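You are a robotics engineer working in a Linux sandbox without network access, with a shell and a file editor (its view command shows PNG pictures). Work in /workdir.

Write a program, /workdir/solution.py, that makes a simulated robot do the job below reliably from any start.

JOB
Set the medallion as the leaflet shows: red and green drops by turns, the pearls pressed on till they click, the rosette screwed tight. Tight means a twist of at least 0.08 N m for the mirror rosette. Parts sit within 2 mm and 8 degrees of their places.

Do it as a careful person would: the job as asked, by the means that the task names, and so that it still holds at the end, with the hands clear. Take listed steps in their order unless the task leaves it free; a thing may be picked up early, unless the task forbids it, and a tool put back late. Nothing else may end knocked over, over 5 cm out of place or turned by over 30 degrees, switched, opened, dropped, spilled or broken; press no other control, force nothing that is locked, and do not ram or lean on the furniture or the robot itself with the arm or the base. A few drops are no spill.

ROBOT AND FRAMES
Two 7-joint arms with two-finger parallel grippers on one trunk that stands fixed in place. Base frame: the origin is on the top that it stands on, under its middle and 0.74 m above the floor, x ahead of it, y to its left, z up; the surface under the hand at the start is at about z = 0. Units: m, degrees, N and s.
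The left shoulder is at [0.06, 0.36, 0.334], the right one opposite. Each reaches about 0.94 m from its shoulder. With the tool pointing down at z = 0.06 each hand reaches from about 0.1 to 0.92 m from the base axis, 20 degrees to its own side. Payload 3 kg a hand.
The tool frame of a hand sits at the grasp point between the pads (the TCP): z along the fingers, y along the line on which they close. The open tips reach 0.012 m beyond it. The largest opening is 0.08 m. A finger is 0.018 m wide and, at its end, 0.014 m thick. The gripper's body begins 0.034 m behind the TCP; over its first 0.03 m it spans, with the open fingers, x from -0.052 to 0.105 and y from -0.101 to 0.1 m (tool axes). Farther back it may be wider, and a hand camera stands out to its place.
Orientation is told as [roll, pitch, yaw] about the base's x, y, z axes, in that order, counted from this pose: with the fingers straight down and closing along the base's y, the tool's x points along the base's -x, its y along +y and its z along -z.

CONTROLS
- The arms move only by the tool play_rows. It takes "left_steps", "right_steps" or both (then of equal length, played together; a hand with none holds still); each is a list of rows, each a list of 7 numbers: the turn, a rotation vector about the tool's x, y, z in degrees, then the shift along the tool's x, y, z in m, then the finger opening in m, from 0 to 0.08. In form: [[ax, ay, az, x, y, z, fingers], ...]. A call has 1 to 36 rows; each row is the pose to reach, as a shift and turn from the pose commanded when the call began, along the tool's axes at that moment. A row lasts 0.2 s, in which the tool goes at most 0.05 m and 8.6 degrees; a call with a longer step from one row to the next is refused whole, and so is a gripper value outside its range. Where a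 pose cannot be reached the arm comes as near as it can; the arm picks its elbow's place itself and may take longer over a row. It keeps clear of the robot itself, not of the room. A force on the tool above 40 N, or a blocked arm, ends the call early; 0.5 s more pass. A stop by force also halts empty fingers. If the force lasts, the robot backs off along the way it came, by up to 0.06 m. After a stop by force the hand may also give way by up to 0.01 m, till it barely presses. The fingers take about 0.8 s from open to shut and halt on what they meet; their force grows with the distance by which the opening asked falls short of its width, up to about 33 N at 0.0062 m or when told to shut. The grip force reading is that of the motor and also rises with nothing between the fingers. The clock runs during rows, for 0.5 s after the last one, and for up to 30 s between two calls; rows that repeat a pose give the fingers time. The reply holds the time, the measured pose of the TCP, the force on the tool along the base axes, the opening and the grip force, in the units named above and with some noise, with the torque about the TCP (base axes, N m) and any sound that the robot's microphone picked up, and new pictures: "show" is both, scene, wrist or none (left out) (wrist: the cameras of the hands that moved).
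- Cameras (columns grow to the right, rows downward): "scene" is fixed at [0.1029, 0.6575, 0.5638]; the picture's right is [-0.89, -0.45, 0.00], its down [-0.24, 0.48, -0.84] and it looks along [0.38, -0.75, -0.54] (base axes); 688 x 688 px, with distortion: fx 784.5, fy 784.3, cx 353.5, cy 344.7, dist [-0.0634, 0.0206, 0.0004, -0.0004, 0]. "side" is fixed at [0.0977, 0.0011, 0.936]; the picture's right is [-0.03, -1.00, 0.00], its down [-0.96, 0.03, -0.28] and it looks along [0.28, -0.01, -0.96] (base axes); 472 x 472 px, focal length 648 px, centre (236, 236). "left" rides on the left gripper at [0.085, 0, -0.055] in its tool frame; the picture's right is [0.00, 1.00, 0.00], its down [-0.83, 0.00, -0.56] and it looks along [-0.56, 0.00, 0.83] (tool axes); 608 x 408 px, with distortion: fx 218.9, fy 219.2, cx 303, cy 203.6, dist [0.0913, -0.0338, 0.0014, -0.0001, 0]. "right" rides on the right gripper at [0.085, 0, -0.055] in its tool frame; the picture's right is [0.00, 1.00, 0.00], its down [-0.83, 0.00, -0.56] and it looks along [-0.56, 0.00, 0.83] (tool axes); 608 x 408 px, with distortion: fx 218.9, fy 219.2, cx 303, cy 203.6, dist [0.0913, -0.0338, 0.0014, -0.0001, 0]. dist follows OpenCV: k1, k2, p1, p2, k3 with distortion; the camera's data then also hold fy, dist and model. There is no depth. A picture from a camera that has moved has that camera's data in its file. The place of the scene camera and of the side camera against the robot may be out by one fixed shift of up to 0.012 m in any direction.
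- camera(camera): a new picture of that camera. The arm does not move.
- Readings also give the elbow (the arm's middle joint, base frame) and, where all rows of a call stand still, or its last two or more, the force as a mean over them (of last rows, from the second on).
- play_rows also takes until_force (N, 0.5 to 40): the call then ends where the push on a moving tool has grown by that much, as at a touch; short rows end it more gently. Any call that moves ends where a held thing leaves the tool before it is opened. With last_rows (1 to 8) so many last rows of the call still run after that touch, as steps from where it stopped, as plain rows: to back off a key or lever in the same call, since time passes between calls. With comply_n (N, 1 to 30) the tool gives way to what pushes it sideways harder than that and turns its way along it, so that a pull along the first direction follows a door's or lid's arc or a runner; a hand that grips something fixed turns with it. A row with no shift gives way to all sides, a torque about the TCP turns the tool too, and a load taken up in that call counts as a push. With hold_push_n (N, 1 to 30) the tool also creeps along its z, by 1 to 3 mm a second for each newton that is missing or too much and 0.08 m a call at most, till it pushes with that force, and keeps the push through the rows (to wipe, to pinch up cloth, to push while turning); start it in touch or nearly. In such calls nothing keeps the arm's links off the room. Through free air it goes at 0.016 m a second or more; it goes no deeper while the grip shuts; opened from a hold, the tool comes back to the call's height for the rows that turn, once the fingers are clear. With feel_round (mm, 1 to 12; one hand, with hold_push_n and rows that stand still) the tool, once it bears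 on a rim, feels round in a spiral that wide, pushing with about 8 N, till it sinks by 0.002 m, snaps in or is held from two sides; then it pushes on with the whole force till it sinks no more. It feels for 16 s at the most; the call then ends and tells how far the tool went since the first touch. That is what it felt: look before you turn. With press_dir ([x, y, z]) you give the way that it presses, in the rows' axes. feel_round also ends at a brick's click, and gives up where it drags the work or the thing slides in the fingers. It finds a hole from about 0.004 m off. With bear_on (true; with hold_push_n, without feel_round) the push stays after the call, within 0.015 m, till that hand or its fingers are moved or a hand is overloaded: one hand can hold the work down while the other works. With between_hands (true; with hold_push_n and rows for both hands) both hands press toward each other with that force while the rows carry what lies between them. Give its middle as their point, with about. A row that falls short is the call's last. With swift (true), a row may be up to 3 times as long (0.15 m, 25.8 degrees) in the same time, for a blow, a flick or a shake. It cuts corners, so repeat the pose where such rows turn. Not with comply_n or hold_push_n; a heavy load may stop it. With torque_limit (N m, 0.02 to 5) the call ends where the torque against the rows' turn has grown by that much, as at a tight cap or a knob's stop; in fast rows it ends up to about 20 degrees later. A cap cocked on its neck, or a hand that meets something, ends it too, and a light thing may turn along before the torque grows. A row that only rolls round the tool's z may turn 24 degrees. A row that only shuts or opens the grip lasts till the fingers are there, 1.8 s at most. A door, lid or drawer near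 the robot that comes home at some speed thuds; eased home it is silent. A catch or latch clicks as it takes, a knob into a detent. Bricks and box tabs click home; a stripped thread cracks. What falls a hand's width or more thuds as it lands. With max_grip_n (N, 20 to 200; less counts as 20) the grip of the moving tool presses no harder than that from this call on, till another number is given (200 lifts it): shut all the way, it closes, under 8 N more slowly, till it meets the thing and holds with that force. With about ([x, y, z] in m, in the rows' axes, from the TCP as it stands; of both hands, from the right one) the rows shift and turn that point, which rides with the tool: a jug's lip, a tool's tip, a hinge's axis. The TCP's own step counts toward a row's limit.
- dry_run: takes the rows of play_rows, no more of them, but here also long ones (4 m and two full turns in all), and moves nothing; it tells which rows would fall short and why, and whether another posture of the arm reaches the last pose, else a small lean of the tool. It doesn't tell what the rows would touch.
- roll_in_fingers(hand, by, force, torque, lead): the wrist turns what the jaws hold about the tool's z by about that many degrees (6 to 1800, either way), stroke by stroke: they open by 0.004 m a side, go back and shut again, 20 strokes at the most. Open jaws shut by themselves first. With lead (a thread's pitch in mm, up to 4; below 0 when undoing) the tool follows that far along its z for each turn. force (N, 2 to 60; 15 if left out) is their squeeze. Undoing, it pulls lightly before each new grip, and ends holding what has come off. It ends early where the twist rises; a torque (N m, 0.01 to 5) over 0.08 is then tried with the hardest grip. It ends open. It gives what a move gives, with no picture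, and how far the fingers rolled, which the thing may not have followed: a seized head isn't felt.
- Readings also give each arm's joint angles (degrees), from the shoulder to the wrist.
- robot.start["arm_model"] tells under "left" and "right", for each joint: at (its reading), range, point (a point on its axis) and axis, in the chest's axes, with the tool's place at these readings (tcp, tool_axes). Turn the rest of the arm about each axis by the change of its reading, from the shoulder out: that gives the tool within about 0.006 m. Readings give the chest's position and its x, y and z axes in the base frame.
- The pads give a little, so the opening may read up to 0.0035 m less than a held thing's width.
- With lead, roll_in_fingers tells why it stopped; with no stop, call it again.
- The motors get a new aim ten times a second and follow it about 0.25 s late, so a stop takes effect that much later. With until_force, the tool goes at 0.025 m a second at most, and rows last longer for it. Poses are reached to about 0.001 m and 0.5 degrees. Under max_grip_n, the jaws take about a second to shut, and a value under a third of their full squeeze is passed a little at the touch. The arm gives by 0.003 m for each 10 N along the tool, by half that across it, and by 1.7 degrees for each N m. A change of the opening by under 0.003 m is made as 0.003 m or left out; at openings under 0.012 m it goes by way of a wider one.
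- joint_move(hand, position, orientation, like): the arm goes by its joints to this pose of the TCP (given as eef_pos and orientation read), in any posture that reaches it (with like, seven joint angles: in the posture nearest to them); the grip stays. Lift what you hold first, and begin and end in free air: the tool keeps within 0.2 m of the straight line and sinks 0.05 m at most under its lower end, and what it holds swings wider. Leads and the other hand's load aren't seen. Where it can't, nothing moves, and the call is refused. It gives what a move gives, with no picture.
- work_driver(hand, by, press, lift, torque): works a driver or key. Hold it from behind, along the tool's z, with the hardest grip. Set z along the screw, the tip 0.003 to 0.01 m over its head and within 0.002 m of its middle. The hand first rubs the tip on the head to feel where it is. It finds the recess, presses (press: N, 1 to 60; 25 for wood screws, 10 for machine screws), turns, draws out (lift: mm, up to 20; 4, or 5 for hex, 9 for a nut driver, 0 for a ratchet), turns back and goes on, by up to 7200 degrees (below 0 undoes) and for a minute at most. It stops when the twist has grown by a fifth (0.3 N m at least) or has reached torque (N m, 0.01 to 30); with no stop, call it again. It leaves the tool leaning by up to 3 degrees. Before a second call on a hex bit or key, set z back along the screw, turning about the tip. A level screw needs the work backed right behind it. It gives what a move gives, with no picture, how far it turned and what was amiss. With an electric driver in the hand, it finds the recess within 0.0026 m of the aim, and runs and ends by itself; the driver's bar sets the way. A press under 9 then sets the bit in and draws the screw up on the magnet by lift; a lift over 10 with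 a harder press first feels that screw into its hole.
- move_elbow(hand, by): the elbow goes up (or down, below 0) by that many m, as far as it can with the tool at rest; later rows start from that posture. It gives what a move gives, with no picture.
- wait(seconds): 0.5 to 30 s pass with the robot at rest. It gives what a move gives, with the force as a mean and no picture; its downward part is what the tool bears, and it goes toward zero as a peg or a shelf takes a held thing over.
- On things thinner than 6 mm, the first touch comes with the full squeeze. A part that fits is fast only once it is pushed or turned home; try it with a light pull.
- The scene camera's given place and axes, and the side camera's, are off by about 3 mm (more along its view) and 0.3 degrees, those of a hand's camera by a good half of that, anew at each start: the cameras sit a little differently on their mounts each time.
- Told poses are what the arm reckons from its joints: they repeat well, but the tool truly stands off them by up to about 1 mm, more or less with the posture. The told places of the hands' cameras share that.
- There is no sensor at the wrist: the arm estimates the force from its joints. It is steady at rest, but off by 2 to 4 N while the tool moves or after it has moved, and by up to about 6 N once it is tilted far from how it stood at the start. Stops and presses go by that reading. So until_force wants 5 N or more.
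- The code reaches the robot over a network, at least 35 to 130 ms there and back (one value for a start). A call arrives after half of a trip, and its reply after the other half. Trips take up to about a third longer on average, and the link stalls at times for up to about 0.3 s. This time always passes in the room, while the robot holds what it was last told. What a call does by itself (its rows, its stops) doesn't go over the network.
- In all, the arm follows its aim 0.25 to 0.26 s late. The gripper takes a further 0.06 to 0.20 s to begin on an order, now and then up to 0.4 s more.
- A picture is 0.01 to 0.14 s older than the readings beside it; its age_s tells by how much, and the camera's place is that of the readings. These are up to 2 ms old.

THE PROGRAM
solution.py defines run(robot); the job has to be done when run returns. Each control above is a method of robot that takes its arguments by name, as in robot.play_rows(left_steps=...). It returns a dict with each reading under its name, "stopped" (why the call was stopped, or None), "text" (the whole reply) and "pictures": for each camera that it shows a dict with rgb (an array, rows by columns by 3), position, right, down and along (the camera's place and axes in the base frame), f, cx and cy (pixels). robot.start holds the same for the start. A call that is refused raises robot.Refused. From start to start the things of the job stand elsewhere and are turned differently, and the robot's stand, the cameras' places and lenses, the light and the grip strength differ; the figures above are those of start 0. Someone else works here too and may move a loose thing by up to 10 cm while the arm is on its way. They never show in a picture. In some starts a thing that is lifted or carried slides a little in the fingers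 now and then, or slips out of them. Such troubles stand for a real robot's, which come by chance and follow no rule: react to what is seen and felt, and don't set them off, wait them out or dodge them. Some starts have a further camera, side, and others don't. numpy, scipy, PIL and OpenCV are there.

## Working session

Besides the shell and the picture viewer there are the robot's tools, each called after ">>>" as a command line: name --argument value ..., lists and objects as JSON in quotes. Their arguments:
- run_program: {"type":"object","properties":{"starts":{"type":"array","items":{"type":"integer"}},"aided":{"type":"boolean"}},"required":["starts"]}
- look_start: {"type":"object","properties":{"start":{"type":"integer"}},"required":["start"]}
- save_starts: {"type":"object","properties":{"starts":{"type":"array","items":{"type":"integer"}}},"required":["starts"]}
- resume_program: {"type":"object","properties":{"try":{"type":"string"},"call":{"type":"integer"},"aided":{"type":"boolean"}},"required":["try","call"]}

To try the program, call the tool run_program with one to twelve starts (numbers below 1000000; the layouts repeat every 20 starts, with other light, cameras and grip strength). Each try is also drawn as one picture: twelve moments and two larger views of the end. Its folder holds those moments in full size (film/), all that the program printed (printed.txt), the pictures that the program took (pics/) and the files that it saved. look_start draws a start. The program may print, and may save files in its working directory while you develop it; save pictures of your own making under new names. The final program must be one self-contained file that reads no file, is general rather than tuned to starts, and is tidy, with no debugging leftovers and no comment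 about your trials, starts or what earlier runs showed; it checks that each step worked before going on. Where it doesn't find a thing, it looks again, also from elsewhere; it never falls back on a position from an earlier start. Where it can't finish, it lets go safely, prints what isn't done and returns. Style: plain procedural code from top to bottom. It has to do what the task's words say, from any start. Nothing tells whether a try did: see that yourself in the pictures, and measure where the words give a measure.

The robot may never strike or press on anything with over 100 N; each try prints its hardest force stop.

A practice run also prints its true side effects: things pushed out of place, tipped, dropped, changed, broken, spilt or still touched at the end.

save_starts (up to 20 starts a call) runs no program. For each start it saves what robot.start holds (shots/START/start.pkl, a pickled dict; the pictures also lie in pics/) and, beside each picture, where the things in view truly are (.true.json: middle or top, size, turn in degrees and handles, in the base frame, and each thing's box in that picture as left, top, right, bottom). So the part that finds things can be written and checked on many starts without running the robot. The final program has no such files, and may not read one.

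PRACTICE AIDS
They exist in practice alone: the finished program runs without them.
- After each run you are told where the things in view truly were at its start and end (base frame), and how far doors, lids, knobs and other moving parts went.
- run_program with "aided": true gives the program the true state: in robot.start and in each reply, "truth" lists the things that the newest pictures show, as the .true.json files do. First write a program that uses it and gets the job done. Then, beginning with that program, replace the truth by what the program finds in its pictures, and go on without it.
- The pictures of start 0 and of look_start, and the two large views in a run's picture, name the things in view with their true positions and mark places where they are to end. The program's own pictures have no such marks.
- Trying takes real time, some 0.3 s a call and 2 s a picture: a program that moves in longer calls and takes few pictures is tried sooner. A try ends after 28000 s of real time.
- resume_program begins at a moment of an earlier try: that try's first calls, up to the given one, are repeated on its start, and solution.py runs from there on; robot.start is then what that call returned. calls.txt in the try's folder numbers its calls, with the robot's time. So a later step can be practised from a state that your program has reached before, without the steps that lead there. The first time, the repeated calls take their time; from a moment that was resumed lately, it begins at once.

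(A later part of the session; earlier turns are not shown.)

```bash
cd /workdir && wc -l src/*.py dev/*.py && cat src/1_base.py src/2_shapes.py src/3_room.py
```

```text
    81 src/1_base.py
   115 src/2_shapes.py
    81 src/3_room.py
   151 src/4_motion.py
   190 src/5_sight.py
   161 src/6_parts.py
   157 src/7_survey.py
   153 src/8_grasp.py
   435 src/9_job.py
    69 dev/c1.py
    26 dev/c2.py
     6 dev/ed.py
    38 dev/env.py
    27 dev/hook.py
    21 dev/kin.py
    65 dev/lib0.py
     7 dev/lst.py
     8 dev/main.py
    48 dev/sheet.py
    25 dev/sheet2.py
    29 dev/t1.py
    27 dev/t10.py
    19 dev/t11.py
    27 dev/t12.py
    15 dev/t13.py
    12 dev/t2.py
    22 dev/t3.py
    34 dev/t4.py
     4 dev/t5.py
    17 dev/t6.py
    13 dev/t7.py
    22 dev/t8.py
    23 dev/t9.py
    34 dev/x1.py
    27 dev/x2.py
    54 dev/x3.py
    78 dev/x4.py
  2321 total
"""Set the medallion: three red drops, three green drops, six pearls, then the rosette.

Units are metres, degrees and newtons; places are in the base frame unless said otherwise.
A pose is a place p and a matrix R whose columns are the axes.
"""
from types import SimpleNamespace

import cv2
import numpy as np
from scipy.spatial import ConvexHull
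from scipy.spatial.transform import Rotation

MM = 0.001
UP = np.array([0.0, 0.0, 1.0])
FINGERS_DOWN = np.diag([-1.0, 1.0, -1.0])
SIDE = {"left": 1, "right": -1}
SHOULDER = {"left": np.array([0.06, 0.36]), "right": np.array([0.06, -0.36])}
DROPS = ("red", "green")
LENS = np.array([0.085, 0.0, -0.055])

# What is known of the robot and the room; run() fills it.
S = SimpleNamespace()


# ---------------------------------------------------------------- geometry

def unit(v):
    v = np.asarray(v, float)
    return v / np.maximum(np.linalg.norm(v, axis=-1, keepdims=True), 1e-12)


def heading(degrees):
    a = np.radians(degrees)
    return np.stack([np.cos(a), np.sin(a), 0 * a], -1)


def bearing(v):
    return np.degrees(np.arctan2(v[..., 1], v[..., 0]))


def wrap(degrees):
    return (degrees + 180) % 360 - 180


def angle_between(a, b):
    return np.degrees(np.arccos(np.clip(np.sum(unit(a) * unit(b), -1), -1, 1)))


def turn(rotation_vector):
    return Rotation.from_rotvec(np.radians(rotation_vector)).as_matrix()


def turn_between(R, Q):
    """The rotation vector, along R's axes, that takes R to Q."""
    return Rotation.from_matrix(R.T @ Q).as_rotvec(degrees=True)


def swing(a, b):
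    """The shortest rotation vector that takes direction a to direction b."""
    return unit(np.cross(a, b)) * angle_between(a, b)[..., None]


def tool_axes(yaw, pitch=0.0, roll=0.0):
    """Fingers down, turned by yaw; a pitch below zero lowers the camera's side."""
    angles = np.stack(np.broadcast_arrays(roll, pitch, yaw), -1)
    return Rotation.from_euler("xyz", angles, degrees=True).as_matrix() @ FINGERS_DOWN


def lean_and_yaw(R):
    lean = swing(-UP, R[:, 2])
    return lean, bearing((turn(-lean) @ R @ FINGERS_DOWN)[:, 0])


def lattice(*axes):
    return np.stack(np.meshgrid(*axes, indexing="ij"), -1).reshape(-1, len(axes)).astype(float)


def box_skin(low, high, step):
    """Points on the faces of a box."""
    points = lattice(*[np.linspace(a, b, int(np.ceil((b - a) / step)) + 1) for a, b in zip(low, high)])
    return points[(np.isclose(points, low) | np.isclose(points, high)).any(1)]


# ---------------------------------------------------------------- the things of the job (sizes in mm)

def circle(radius, count=24):
    return radius * heading(np.arange(count) * 360 / count)[:, :2]


def drop_outline(grow=0.0):
    """A drop from above, anticlockwise, with its round end toward +x."""
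    arc = (8.45 + grow) * heading(np.linspace(-105, 105, 11))[:, :2] + [5.5, 0]
    return np.vstack([arc, [[-14 - grow, 1.6 + 0.7 * grow], [-14 - grow, -1.6 - 0.7 * grow]]])


def stack(*layers):
    return np.vstack([np.column_stack([outline, np.full(len(outline), z)]) for outline, z in layers]) * MM


def along_line(a, b, step):
    count = int(np.linalg.norm(b - a) / step) + 1
    return a + (b - a) * ((np.arange(count) + 0.5) / count)[:, None]


def hidden_by(planes, points, directions):
    """Whether the rays from the points pass through the convex piece that the planes bound."""
    slope = directions @ planes[:, :3].T
    depth = points @ planes[:, :3].T + planes[:, 3] + 0.1 * MM
    reach = -depth / np.where(abs(slope) < 1e-9, 1e-9, slope)
    enter = np.where(slope < 0, reach, 0).max(-1)
    return np.where(slope >= 0, reach, 1).min(-1) > np.maximum(enter, 0)


def make_shape(pieces, holds):
    """A part made of convex pieces, each a colour and its corners, with the lines (middle, direction) to grip it on."""
    rng = np.random.default_rng(0)
    shape = SimpleNamespace(colours=[colour for colour, _ in pieces], planes=[])
    skin, ridges = [], []
    for index, (_, corners) in enumerate(pieces):
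        hull = ConvexHull(corners)
        triangles, normals = corners[hull.simplices], hull.equations[:, :3]
        shape.planes.append(np.unique(hull.equations.round(6), axis=0))
        areas = np.linalg.norm(np.cross(*(triangles[:, 1:] - triangles[:, :1]).swapaxes(0, 1)), axis=1) / 2
        faces = rng.choice(len(areas), int(areas.sum() / (0.25 * MM) ** 2), p=areas / areas.sum())
        points = np.einsum("ij,ijk->ik", rng.dirichlet([1, 1, 1], len(faces)), triangles[faces])
        skin.append(np.column_stack([points, normals[faces], np.full(len(faces), index)]))
        for face, corner in np.ndindex(len(areas), 3):
            other = hull.neighbors[face, corner]
            if other > face and normals[face] @ normals[other] < 0.9995:
                a, b = np.delete(triangles[face], corner, 0)
                ridges += [[*point, *unit(b - a), *normals[face], *normals[other]] for point in along_line(a, b, 0.8 * MM)]
    skin = np.vstack(skin)
    outside = skin[:, :3] + 0.3 * MM * skin[:, 3:6]
    skin = skin[np.all([(outside @ planes[:, :3].T + planes[:, 3]).max(1) > 0 for planes in shape.planes], 0)]
    shape.skin, shape.ridges = skin[:, :3], np.array(ridges)
    shape.hull = np.vstack([corners for _, corners in pieces])
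    shape.bottom = -shape.hull[:, 2].min()

    gap, picks = np.full(len(skin), np.inf), [0]
    while len(picks) < 400:
        gap = np.minimum(gap, np.linalg.norm(shape.skin - shape.skin[picks[-1]], axis=1))
        picks.append(gap.argmax())
    shape.spots, shape.normals, shape.piece = skin[picks, :3], skin[picks, 3:6], skin[picks, 6].astype(int)
    shape.spot_area = len(skin) * 0.25 ** 2 / len(picks)
    shape.in_sight = np.array([~np.any([hidden_by(planes, shape.spots, way) for planes in shape.planes], 0)
                               for way in DIRECTIONS])
    shape.hold_middles = np.array([middle for middle, _ in holds]) * MM
    shape.hold_lines = unit([direction for _, direction in holds])
    return shape


def drop_shape(colour):
    cup = stack((drop_outline(-0.9), -6.5), (drop_outline(), -5.5), (drop_outline(), 0.5))
    holds = [((5.5, 0, 1), (0, 1, 0)), ((0, 0, -0.5), (1, 0, 0)), ((2, 0, 0), UP)]
    return make_shape([("gold", cup), (colour, GEM)], holds)


def pearl_shape():
    ball = stack(*[(circle(np.sqrt(62 - z * z), 18), z) for z in (-5.7, -4, -2, 0, 2, 4, 5.7, 7, 7.8)])
    return make_shape([("white", ball)], [((0, 0, 0), way) for way in DIRECTIONS if abs(way[2]) < 0.7] + [((0, 0, 1), UP)])


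def rosette_shape():
    pieces = [("gold", stack((circle(9), -12), (circle(9), 0))), ("gold", stack((circle(18.3), 0), (circle(18.3), 10))),
              ("mirror", stack((circle(15.8), 10), (circle(15), 11.7)))]
    return make_shape(pieces, [((0, 0, 5.5), heading(a)) for a in range(0, 180, 5)] + [((0, 0, 0), UP)])


def frame_relief():
    """The frame's upper side; the origin is on the middle of the gold plate and +x points at a pin."""
    spots = lattice(*[np.arange(-73, 73, 0.6)] * 2)
    spots = spots[np.hypot(*spots.T) < 73]
    radius = np.hypot(*spots.T)
    heights = np.interp(radius, [62, 66, 73], [0, -3, -9])
    near_pin = heading(wrap(6 * bearing(spots)) / 6)[:, :2] * radius[:, None]
    near_seat = heading(wrap(6 * (bearing(spots) - 30)) / 6)[:, :2] * radius[:, None] - [SEAT_RADIUS / MM, 0]
    outer, inner = [ConvexHull(drop_outline(grow)).equations for grow in (2.1, 0.6)]
    inside = [(near_seat @ sides[:, :2].T + sides[:, 2]).max(1) < 0 for sides in (outer, inner)]
    heights[inside[0] & ~inside[1]] = 4
    heights[(np.hypot(near_pin[:, 0] - PIN_RADIUS / MM, near_pin[:, 1]) < 1.2) | (radius < 2.2)] = 8
    return np.column_stack([spots, heights]) * MM


def spread_directions(count):
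    z = 1 - (2 * np.arange(count) + 1) / count
    return heading(137.508 * np.arange(count)) * np.sqrt(1 - z * z)[:, None] + UP * z[:, None]


BOARD_TOP, PLATE_TOP = 0.010, 0.034
BOARD_CORNERS = stack(([(120, 240), (-120, 240), (-120, -240), (120, -240)], 10))
BOARD_PINS = stack(([(67, -131), (0, -136), (-70, -201), (-85, -56), (-5, 129), (-6, 194), (-71, 194)], 17.5))
SEAT_RADIUS, PIN_RADIUS, PEARL_RADIUS = 0.029, 0.053, 0.00775
GEM = stack((drop_outline(-0.4), 0.5), (drop_outline(-0.4), 3.0), (drop_outline(-0.4) * 0.55 + [1.0, 0], 6.5))
DIRECTIONS = spread_directions(200)
SHAPES = {"red": drop_shape("red"), "green": drop_shape("green"), "pearl": pearl_shape(), "rosette": rosette_shape()}
FRAME_RELIEF = frame_relief()


# ---------------------------------------------------------------- the room as a map of heights

MAP_CORNER = np.array([0.0, -0.6])
MAP_SHAPE = (800, 1200)


def hand_skin():
    """Points on the shut hand, in the tool frame, and how far each moves as the fingers open."""
    finger = np.vstack([box_skin((-9, 0, -6), (9, 14.3, 12), 3), box_skin((-10, 0, -16), (10, 20, -11), 5),
                        box_skin((-11, 0, -34), (11, 26, -20), 7)])
    body = np.vstack([box_skin((-21, -103, -45), (21, 103, -34), 8), box_skin((-32, -104, -100), (32, 104, -42), 16),
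                      box_skin((-53, -17, -88), (-28, 17, -44), 12), box_skin((30, -17, -90), (106, 17, -42), 12),
                      box_skin((-55, -55, -280), (55, 55, -110), 55)])
    sides = np.repeat([0.5, -0.5, 0], [len(finger), len(finger), len(body)])
    return np.vstack([finger, finger * [1, -1, 1], body]) * MM, sides[:, None] * [0, 1, 0]


HAND_SKIN, HAND_SPREAD = hand_skin()


def hand_points(opening):
    return HAND_SKIN + np.asarray(opening)[..., None, None] * HAND_SPREAD


def map_cells(points):
    cells = np.rint((points[..., :2] - MAP_CORNER) / MM).astype(int)
    return np.clip(cells[..., 0], 0, MAP_SHAPE[0] - 1), np.clip(cells[..., 1], 0, MAP_SHAPE[1] - 1)


def raise_outline(heights, outline, top):
    cells = np.rint((outline[:, 1::-1] - MAP_CORNER[::-1]) / MM * 16).astype(np.int32)
    layer = cv2.fillPoly(np.zeros(MAP_SHAPE, np.float32), [cells], float(top), shift=4)
    np.maximum(heights, layer, out=heights)


def raise_points(heights, points):
    np.maximum.at(heights, map_cells(points), points[:, 2])


def seat_pose(seat):
    """The pose of a part that sits home in this seat."""
    R = S.frame.R @ turn(UP * seat.angle)
    return S.frame.p + R[:, 0] * seat.radius + UP * (SHAPES[seat.kind].bottom + 2 * MM * (seat.kind == "pearl")), R


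def ground_map():
    """Heights of all but the parts."""
    heights = S.fixtures.copy()
    if S.frame is not None:
        raise_points(heights, placed(FRAME_RELIEF, S.frame.p, S.frame.R))
    return heights


def room_map(without=None):
    """Heights of all but what is held."""
    heights = ground_map()
    for seat in S.seats:
        if seat.filled:
            raise_points(heights, placed(SHAPES[seat.kind].skin, *seat_pose(seat)))
    for part in S.parts:
        if part is not without and part is not S.held:
            raise_points(heights, placed(SHAPES[part.kind].skin, part.p, part.R))
    return heights


def widened(heights, margin):
    """The map with every thing grown sideways by margin."""
    size = 2 * int(round(margin / MM)) + 1
    return cv2.dilate(heights, cv2.getStructuringElement(cv2.MORPH_ELLIPSE, (size, size)))


def headroom(heights, points):
    """How far each set of points could sink before it meets the map."""
    return (points[..., 2] - heights[map_cells(points)]).min(-1)


def placed(points, p, R):
    """Points of a body at one pose, or at each of many."""
    return points @ np.swapaxes(R, -1, -2) + np.asarray(p)[..., None, :]
```

```bash
cd /workdir && cat src/4_motion.py src/5_sight.py
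```

```text
# ---------------------------------------------------------------- moving the arms

def measured(hand):
    roll, pitch, yaw = S.reply[hand + "_orientation"]
    return np.array(S.reply[hand + "_eef_pos"]), tool_axes(yaw, pitch, roll)


def held_pose():
    (p, R), (q, Q) = measured(S.hand), S.held.in_hand
    return p + R @ q, R @ Q


def rows_for(hand, poses, opening):
    """Rows count from the measured pose, so that each call makes good what the last one missed."""
    p0, R0 = measured(hand)
    return [[*map(float, turn_between(R0, R)), *map(float, R0.T @ (p - p0)), float(opening)] for p, R in poses]


def play(poses, opening=None, **options):
    """Play the poses as rows of the working hand. True if it got to the last one."""
    hand = S.hand
    S.opening[hand] = np.clip(S.opening[hand] if opening is None else opening, 0, 0.08)
    for first in range(0, len(poses), 36):
        batch = poses[first:first + 36]
        S.reply = S.robot.play_rows(**{hand + "_steps": rows_for(hand, batch, S.opening[hand])}, **options)
        S.snaps += "snap" in S.reply["text"] or "click" in S.reply["text"]
        p, R = measured(hand)
        missed = np.linalg.norm(p - batch[-1][0]) > 12 * MM or np.linalg.norm(turn_between(R, batch[-1][1])) > 3
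        if S.reply["stopped"] or "short" in S.reply["text"] or missed:
            return False
    return True


def line(start, end, step=0.04):
    """Rows along the straight way between two poses."""
    (p, R), (q, Q) = start, end
    rotation = turn_between(R, Q)
    count = int(max(np.linalg.norm(q - p) / step, np.linalg.norm(rotation) / 7.5)) + 1
    return [(p + (q - p) * t, R @ turn(rotation * t)) for t in np.arange(1, count + 1) / count]


def move(p, R, step=0.04, **options):
    return play(line(measured(S.hand), (p, R), step), **options)


def shift(by, step=0.04, **options):
    p, R = measured(S.hand)
    return move(p + by, R, step, **options)


def set_fingers(opening, **options):
    play([measured(S.hand)], opening, **options)
    return S.reply[S.hand + "_width"]


def wrist_twist(hand, p, yaw):
    """How far the last joint stands from the middle of its range, roughly."""
    return wrap(SIDE[hand] * (yaw - bearing(p[..., :2] - SHOULDER[hand])) + 70)


def strain(hand, p, R):
    """How awkward poses are for an arm: by the twist of its wrist, by its reach and by nearness to the robot."""
    twist = abs(wrist_twist(hand, p, bearing(R[..., 1]) - 90))
    reach = np.linalg.norm((p - 0.2 * R[..., 2])[..., :2] - SHOULDER[hand], axis=-1)
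    tips = placed(np.array([[0, 0, 0], [0.1, 0, -0.06], [0, 0.1, -0.06], [0, -0.1, -0.06], [0, 0, -0.25]]), p, R)
    gap = np.linalg.norm(tips[..., None, :2] - [SHOULDER["left"], SHOULDER["right"], [0, 0]], axis=-1).min((-1, -2))
    return (twist / 400 + np.maximum(twist - 115, 0) / 25 + np.maximum(abs(reach - 0.53) - 0.2, 0) / 0.04
            + np.maximum(0.135 - gap, 0) / 0.005)


def route(start, end, points, heights):
    """Rows from pose to pose: up, over whatever stands between, and straight down."""
    hand, (p, R), (q, Q) = S.hand, start, end
    (lean0, yaw0), (lean1, yaw1) = lean_and_yaw(R), lean_and_yaw(Q)
    sweep = wrap(bearing(q[:2] - SHOULDER[hand]) - bearing(p[:2] - SHOULDER[hand]))
    spin = sweep + SIDE[hand] * (wrist_twist(hand, q, yaw1) - wrist_twist(hand, p, yaw0))
    count = int(max(np.linalg.norm(q - p) / 0.01, (abs(spin) + np.linalg.norm(lean1 - lean0)) / 1.8)) // 4 * 4 + 4
    t = np.linspace(0, 1, count + 1)[:, None]
    places = p + (q - p) * t
    axes = turn(lean0 + (lean1 - lean0) * t) @ turn(UP * (yaw0 + spin * t)) @ FINGERS_DOWN
    lowest = places[:, 2] - headroom(heights, placed(points, places, axes)) + 8 * MM
    way = [start]
    for k in range(0, count + 1, 4):
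        way.append((np.append(places[k, :2], max(places[k, 2], lowest[max(k - 4, 0):k + 5].max())), axes[k]))
    way.append(end)
    moves = [(a, b) for a, b in zip(way, way[1:]) if np.linalg.norm(a[0] - b[0]) + np.abs(a[1] - b[1]).max() > 1e-6]
    return [row for a, b in moves for row in line(a, b, 0.042)] or [end]


def in_reach(*poses):
    """Ask the robot whether the working hand could go through these poses from where it stands."""
    stops = [measured(S.hand), *poses]
    rows = []
    for start, end in zip(stops, stops[1:]):
        way = route(start, end, hand_points(0.04)[::9], np.maximum(S.fixtures, 0.05))
        rows += [way[k] for k in np.unique(np.linspace(len(way) - 1, 0, 36 // len(poses)).round().astype(int))]
    try:
        return "short" not in S.robot.dry_run(**{S.hand + "_steps": rows_for(S.hand, rows, S.opening[S.hand])})["text"]
    except S.robot.Refused:
        return False


def raise_elbow():
    """The elbow tends to sink in toward the trunk, where it is in the arm's way."""
    if abs(S.reply[S.hand + "_elbow"][1]) < 0.22:
        before = S.reply[S.hand + "_elbow"]
        S.reply = S.robot.move_elbow(hand=S.hand, by=0.25)
        print("    elbow", before, S.reply[S.hand + "_elbow"], S.reply[S.hand + "_joint angles"])


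def travel(p, R, opening=None, **options):
    """Take the working hand and what it holds over everything to a pose."""
    opening = S.opening[S.hand] if opening is None else opening
    points = hand_points(max(opening, S.reply[S.hand + "_width"]))
    if S.held is not None:
        points = np.vstack([points, placed(SHAPES[S.held.kind].hull, *S.held.in_hand)])
    heights = np.maximum(widened(room_map(), 6 * MM), 0.05)
    for _ in range(2):
        rows = route(measured(S.hand), (p, R), points, heights)
        if play(rows + rows[-1:], opening, **options):
            return True
        if "robot's body" not in S.reply["text"]:
            break
        raise_elbow()
    return False


def park():
    """Put the working hand aside, well over the table and with the wrist under anything that hangs on the wall."""
    side = SIDE[S.hand]
    place = np.array([0.38, side * 0.5, 0.24])
    if not travel(place, tool_axes(-side * 60)):
        p, R = measured(S.hand)
        move(np.array([min(p[0], 0.42), p[1], 0.24]), R)
        S.reply = S.robot.joint_move(hand=S.hand, position=place.tolist(), orientation=[0.0, 0.0, -side * 60.0],
                                     like=S.robot.start[S.hand + "_joint angles"])


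def use(hand):
    if hand != S.hand:
        park()
        S.hand = hand


def look_from(p, R, opening=None):
    """The working hand's picture from this pose, or from as near to it as the hand gets."""
    if not travel(p, R, opening, show="wrist"):
        play([measured(S.hand)] * 2, show="wrist")
    return make_view(S.hand)


# ---------------------------------------------------------------- pictures

def make_view(hand):
    """The newest picture of a hand's camera, with maps of how surely (-1 to 1) each pixel has each colour."""
    picture = S.reply["pictures"][hand]
    view = SimpleNamespace(hand=hand, lens=picture, tool=measured(hand), opening=S.reply[hand + "_width"])
    view.rgb = cv2.GaussianBlur(picture["rgb"].astype(np.float32), (0, 0), 0.7)
    red, green, blue = np.log(view.rgb + 6).transpose(2, 0, 1)
    u, v = red - green, blue - green
    lead = {"gold": np.minimum(-v - 0.85 * u - 0.31, u + 0.12), "red": u + 0.6 * v - 0.33,
            "green": np.minimum(-u - 0.06, -u - 0.35 * v - 0.15), "felt": np.minimum(v - 0.05, u + 0.4),
            "white": np.minimum(0.22 - np.hypot(u - 0.06, v + 0.1), 0.03)}
    view.colour = {name: np.clip(lead[name] / 0.1, -1, 1) for name in lead}
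    view.colour["mirror"] = np.where(np.maximum.reduce([lead[name] for name in ("gold", "red", "green", "felt")]) > 0, -0.3, 0.2).astype(np.float32)
    view.yellow = view.rgb[..., :2].min(2) - view.rgb[..., 2]
    view.hue = {name: -100 * np.clip(lead[name], -0.3, 0.3) for name in DROPS}
    place_camera(view)
    return view


def place_camera(view):
    R, mount = view.tool[1], S.mount[view.hand]
    view.place = np.asarray(view.lens["position"]) + R @ mount[:3]
    view.axes = turn(R @ np.degrees(mount[3:])) @ np.stack([view.lens[k] for k in ("right", "down", "along")], 1)


def pixels(view, points):
    x, y, z = np.moveaxis(((points - view.place) @ view.axes).astype(np.float32), -1, 0)
    z = np.maximum(z, 0.01)
    x, y = x / z, y / z
    k1, k2, p1, p2 = map(float, view.lens["dist"][:4])
    r2 = np.minimum(x * x + y * y, 3.0)
    stretch = 1 + r2 * (k1 + k2 * r2)
    column = float(view.lens["f"]) * (x * stretch + 2 * p1 * x * y + p2 * (r2 + 2 * x * x)) + float(view.lens["cx"])
    row = float(view.lens["fy"]) * (y * stretch + p1 * (r2 + 2 * y * y) + 2 * p2 * x * y) + float(view.lens["cy"])
    return np.stack([column, row], -1)


def sample(image, where):
    """The image's values at these pixels; zero outside it."""
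    flat = where.reshape(-1, 2).astype(np.float32)
    padded = np.vstack([flat, np.zeros((512 - len(flat) % 512, 2), np.float32)]).reshape(-1, 512, 2)
    values = cv2.remap(image, padded, None, cv2.INTER_LINEAR).reshape(-1, *image.shape[2:])
    return values[:len(flat)].reshape(where.shape[:-1] + image.shape[2:])


def open_pixels(view):
    """1 where the camera sees past the hand and what it holds."""
    mask = np.zeros(view.rgb.shape[:2], np.float32)
    mask[4:385, 4:-4] = 1
    for side in (1, -1):
        for low, high in (((-10, 0, -8), (10, 15.5, 13)), ((-11, 2, -34), (12, 27, -8))):
            corners = (lattice(*zip(low, high)) * MM + [0, view.opening / 2, 0]) * [1, side, 1]
            outline = cv2.convexHull(pixels(view, placed(corners, *view.tool)))
            cv2.fillConvexPoly(mask, np.rint(outline).astype(np.int32), 0)
    return mask


def frame_pixels(view):
    """1 where the camera sees the frame."""
    mask = np.zeros(view.rgb.shape[:2], np.float32)
    if S.frame is not None:
        rim = pixels(view, S.frame.p + stack((circle(74), -10), (circle(67), 3)))
        cv2.fillConvexPoly(mask, np.rint(cv2.convexHull(rim)).astype(np.int32), 1)
    return mask


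def in_sight(view, points, heights, start=3 * MM):
    """Which of the points no finger and nothing on the map hides."""
    steps = start + np.arange(20) ** 1.5 * MM
    rays = points[..., None, :] + unit(view.place - points)[..., None, :] * steps[:, None]
    return (headroom(heights, rays) > -0.5 * MM) & (sample(open_pixels(view), pixels(view, points)) > 0.99)


# ---------------------------------------------------------------- fitting outlines to edges

EDGE_STEPS = np.arange(-7, 7.1, 0.5)


def edge_profiles(view, image, points, tangents):
    """Look across an outline for edges.

    Gives, for each point, by how many pixels it crosses the outline as it moves by a metre along x, y and z,
    and how much of an edge lies at each step across.
    """
    here = pixels(view, points)
    across = unit(pixels(view, points + tangents * MM) - here)[:, ::-1] * [-1, 1]
    rates = np.stack([np.sum((pixels(view, points + step) - here) * across, 1) for step in np.eye(3) * MM], 1) / MM
    spots = here[:, None] + across[:, None] * EDGE_STEPS[:, None]
    before, after = [sample(image, spots + across[:, None] * side) for side in (-0.7, 0.7)]
    rise = np.maximum(after - before, 0) if image.ndim == 2 else np.linalg.norm(after - before, axis=-1)
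    strength = rise / np.hypot(rise.max(1, keepdims=True), 0.06 * sample(view.rgb, here).mean(1, keepdims=True) + 1)
    peaks = (strength >= np.roll(strength, 1, 1)) & (strength >= np.roll(strength, -1, 1))
    crest = cv2.dilate(peaks.astype(np.float32), np.ones((1, 3))) if len(points) else peaks
    return rates, strength ** 2 * crest


def settle_on_edges(slopes, profiles, freedom, window=3.0, expected=0.0):
    """The change of the unknowns that brings the outline onto the edges, and how well it then fits (0 to 1).

    freedom is how far each unknown may well be from the change that is expected.
    """
    change, stiffness = np.zeros(slopes.shape[1]), 1 / np.asarray(freedom) ** 2
    for width in np.geomspace(window, 0.8, 14):
        weights = profiles * np.exp(-0.5 * ((EDGE_STEPS - (slopes @ change)[:, None]) / width) ** 2)
        mass = weights.sum(1)
        trust = slopes.T * (mass / (mass + 0.3))
        change = np.linalg.solve(trust @ slopes + np.diag(stiffness),
                                 trust @ (weights @ EDGE_STEPS / (mass + 1e-9)) + stiffness * expected)
    return change, np.sum(mass / (mass + 0.3)) / max(len(mass), 1)


def body_slopes(rates, points, middle):
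    return np.hstack([rates, np.cross(points - middle, rates)])


def nudge(body, change):
    body.p, body.R = body.p + change[:3], turn(np.degrees(change[3:6])) @ body.R


def part_outline(view, kind, p, R):
    """Points and tangents of the outlines that a part's pieces show to the camera."""
    if kind == "pearl":
        way = unit(view.place - p)
        sideways = turn(swing(UP, way)) @ heading(np.arange(0, 360, 6.0)).T
        dip = PEARL_RADIUS / np.linalg.norm(view.place - p)
        return p + PEARL_RADIUS * (sideways.T * np.sqrt(1 - dip ** 2) + way * dip), np.cross(way, sideways.T)
    shape = SHAPES[kind]
    points, tangents, normal, other = np.hsplit(shape.ridges, 4)
    ways = unit((view.place - p) @ R - points)
    keep = np.flatnonzero(np.sum(normal * ways, 1) * np.sum(other * ways, 1) < 0)
    keep = keep[~np.any([hidden_by(planes, points[keep], ways[keep]) for planes in shape.planes], 0)]
    return placed(points[keep], p, R), tangents[keep] @ R.T


# ---------------------------------------------------------------- the frame

def seat_outline(view, seat):
    """Points and tangents round what a seat shows: its part, or else its teal disc or dark floor."""
    p, R = seat_pose(seat)
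    if seat.filled and seat.kind not in DROPS:
        return part_outline(view, seat.kind, p, R)
    if seat.filled:
        corners = placed(GEM, p, R)
        loop = corners[cv2.convexHull(pixels(view, corners), clockwise=True, returnPoints=False)[:, 0]]
    else:
        loop = placed(stack((drop_outline(0.7), 1.3) if seat.kind in DROPS else (circle(5.5), 1.0)), [*p[:2], S.frame.p[2]], R)
    points, tangents = [], []
    for a, b in zip(loop, np.roll(loop, -1, 0)):
        wall_hides_floor = seat.kind in DROPS and not seat.filled and np.cross(b - a, view.place - a)[2] < 0
        side = along_line(a, b, 1.5 * MM) + UP * 1.3 * MM * wall_hides_floor
        points, tangents = points + list(side), tangents + [unit(b - a)] * len(side)
    return np.array(points), np.array(tangents)


def seat_edges(view, seat, heights):
    """The points of a seat's outline that the camera sees, with their edge profiles."""
    points, tangents = seat_outline(view, seat)
    keep = in_sight(view, points, heights)
    image = view.yellow if not seat.filled else view.hue[seat.kind] if seat.kind in DROPS else view.rgb
    return points[keep], *edge_profiles(view, image, points[keep], tangents[keep])


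def fit_frame(views, calibrate=False):
    """Bring the frame onto its edges in the pictures. Gives how well it fits.

    With calibrate, pictures from all round also tell how their camera sits on its mount.
    """
    hand = views[0].hand
    for window in (4, 4, 1.5, 1.5):
        slopes, profiles, heights = [], [], room_map()
        if S.held is not None:
            raise_points(heights, placed(SHAPES[S.held.kind].skin, *held_pose()))
        for view in views:
            edges = [seat_edges(view, seat, heights) for seat in S.seats if seat.kind != "rosette"]
            points, rates, profile = map(np.vstack, zip(*edges))
            by_mount = -body_slopes(rates, points, view.place).reshape(-1, 2, 3) @ view.tool[1]
            slopes.append(np.hstack([body_slopes(rates, points, S.frame.p), by_mount.reshape(-1, 6)]))
            profiles.append(profile)
        freedom = [0.01, 0.01, 1e-6 if calibrate else 0.001, 1e-6, 1e-6, 0.1]
        freedom += [0.003] * 3 + [0.005] * 3 if calibrate else [1e-7] * 6
        expected = np.concatenate([[0, 0, PLATE_TOP - S.frame.p[2], 0, 0, 0], -S.mount[hand] * calibrate])
        change, quality = settle_on_edges(np.vstack(slopes), np.vstack(profiles), freedom, window, expected)
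        nudge(S.frame, change)
        S.mount[hand] = S.mount[hand] + change[6:]
        for view in views:
            place_camera(view)
    return quality
```

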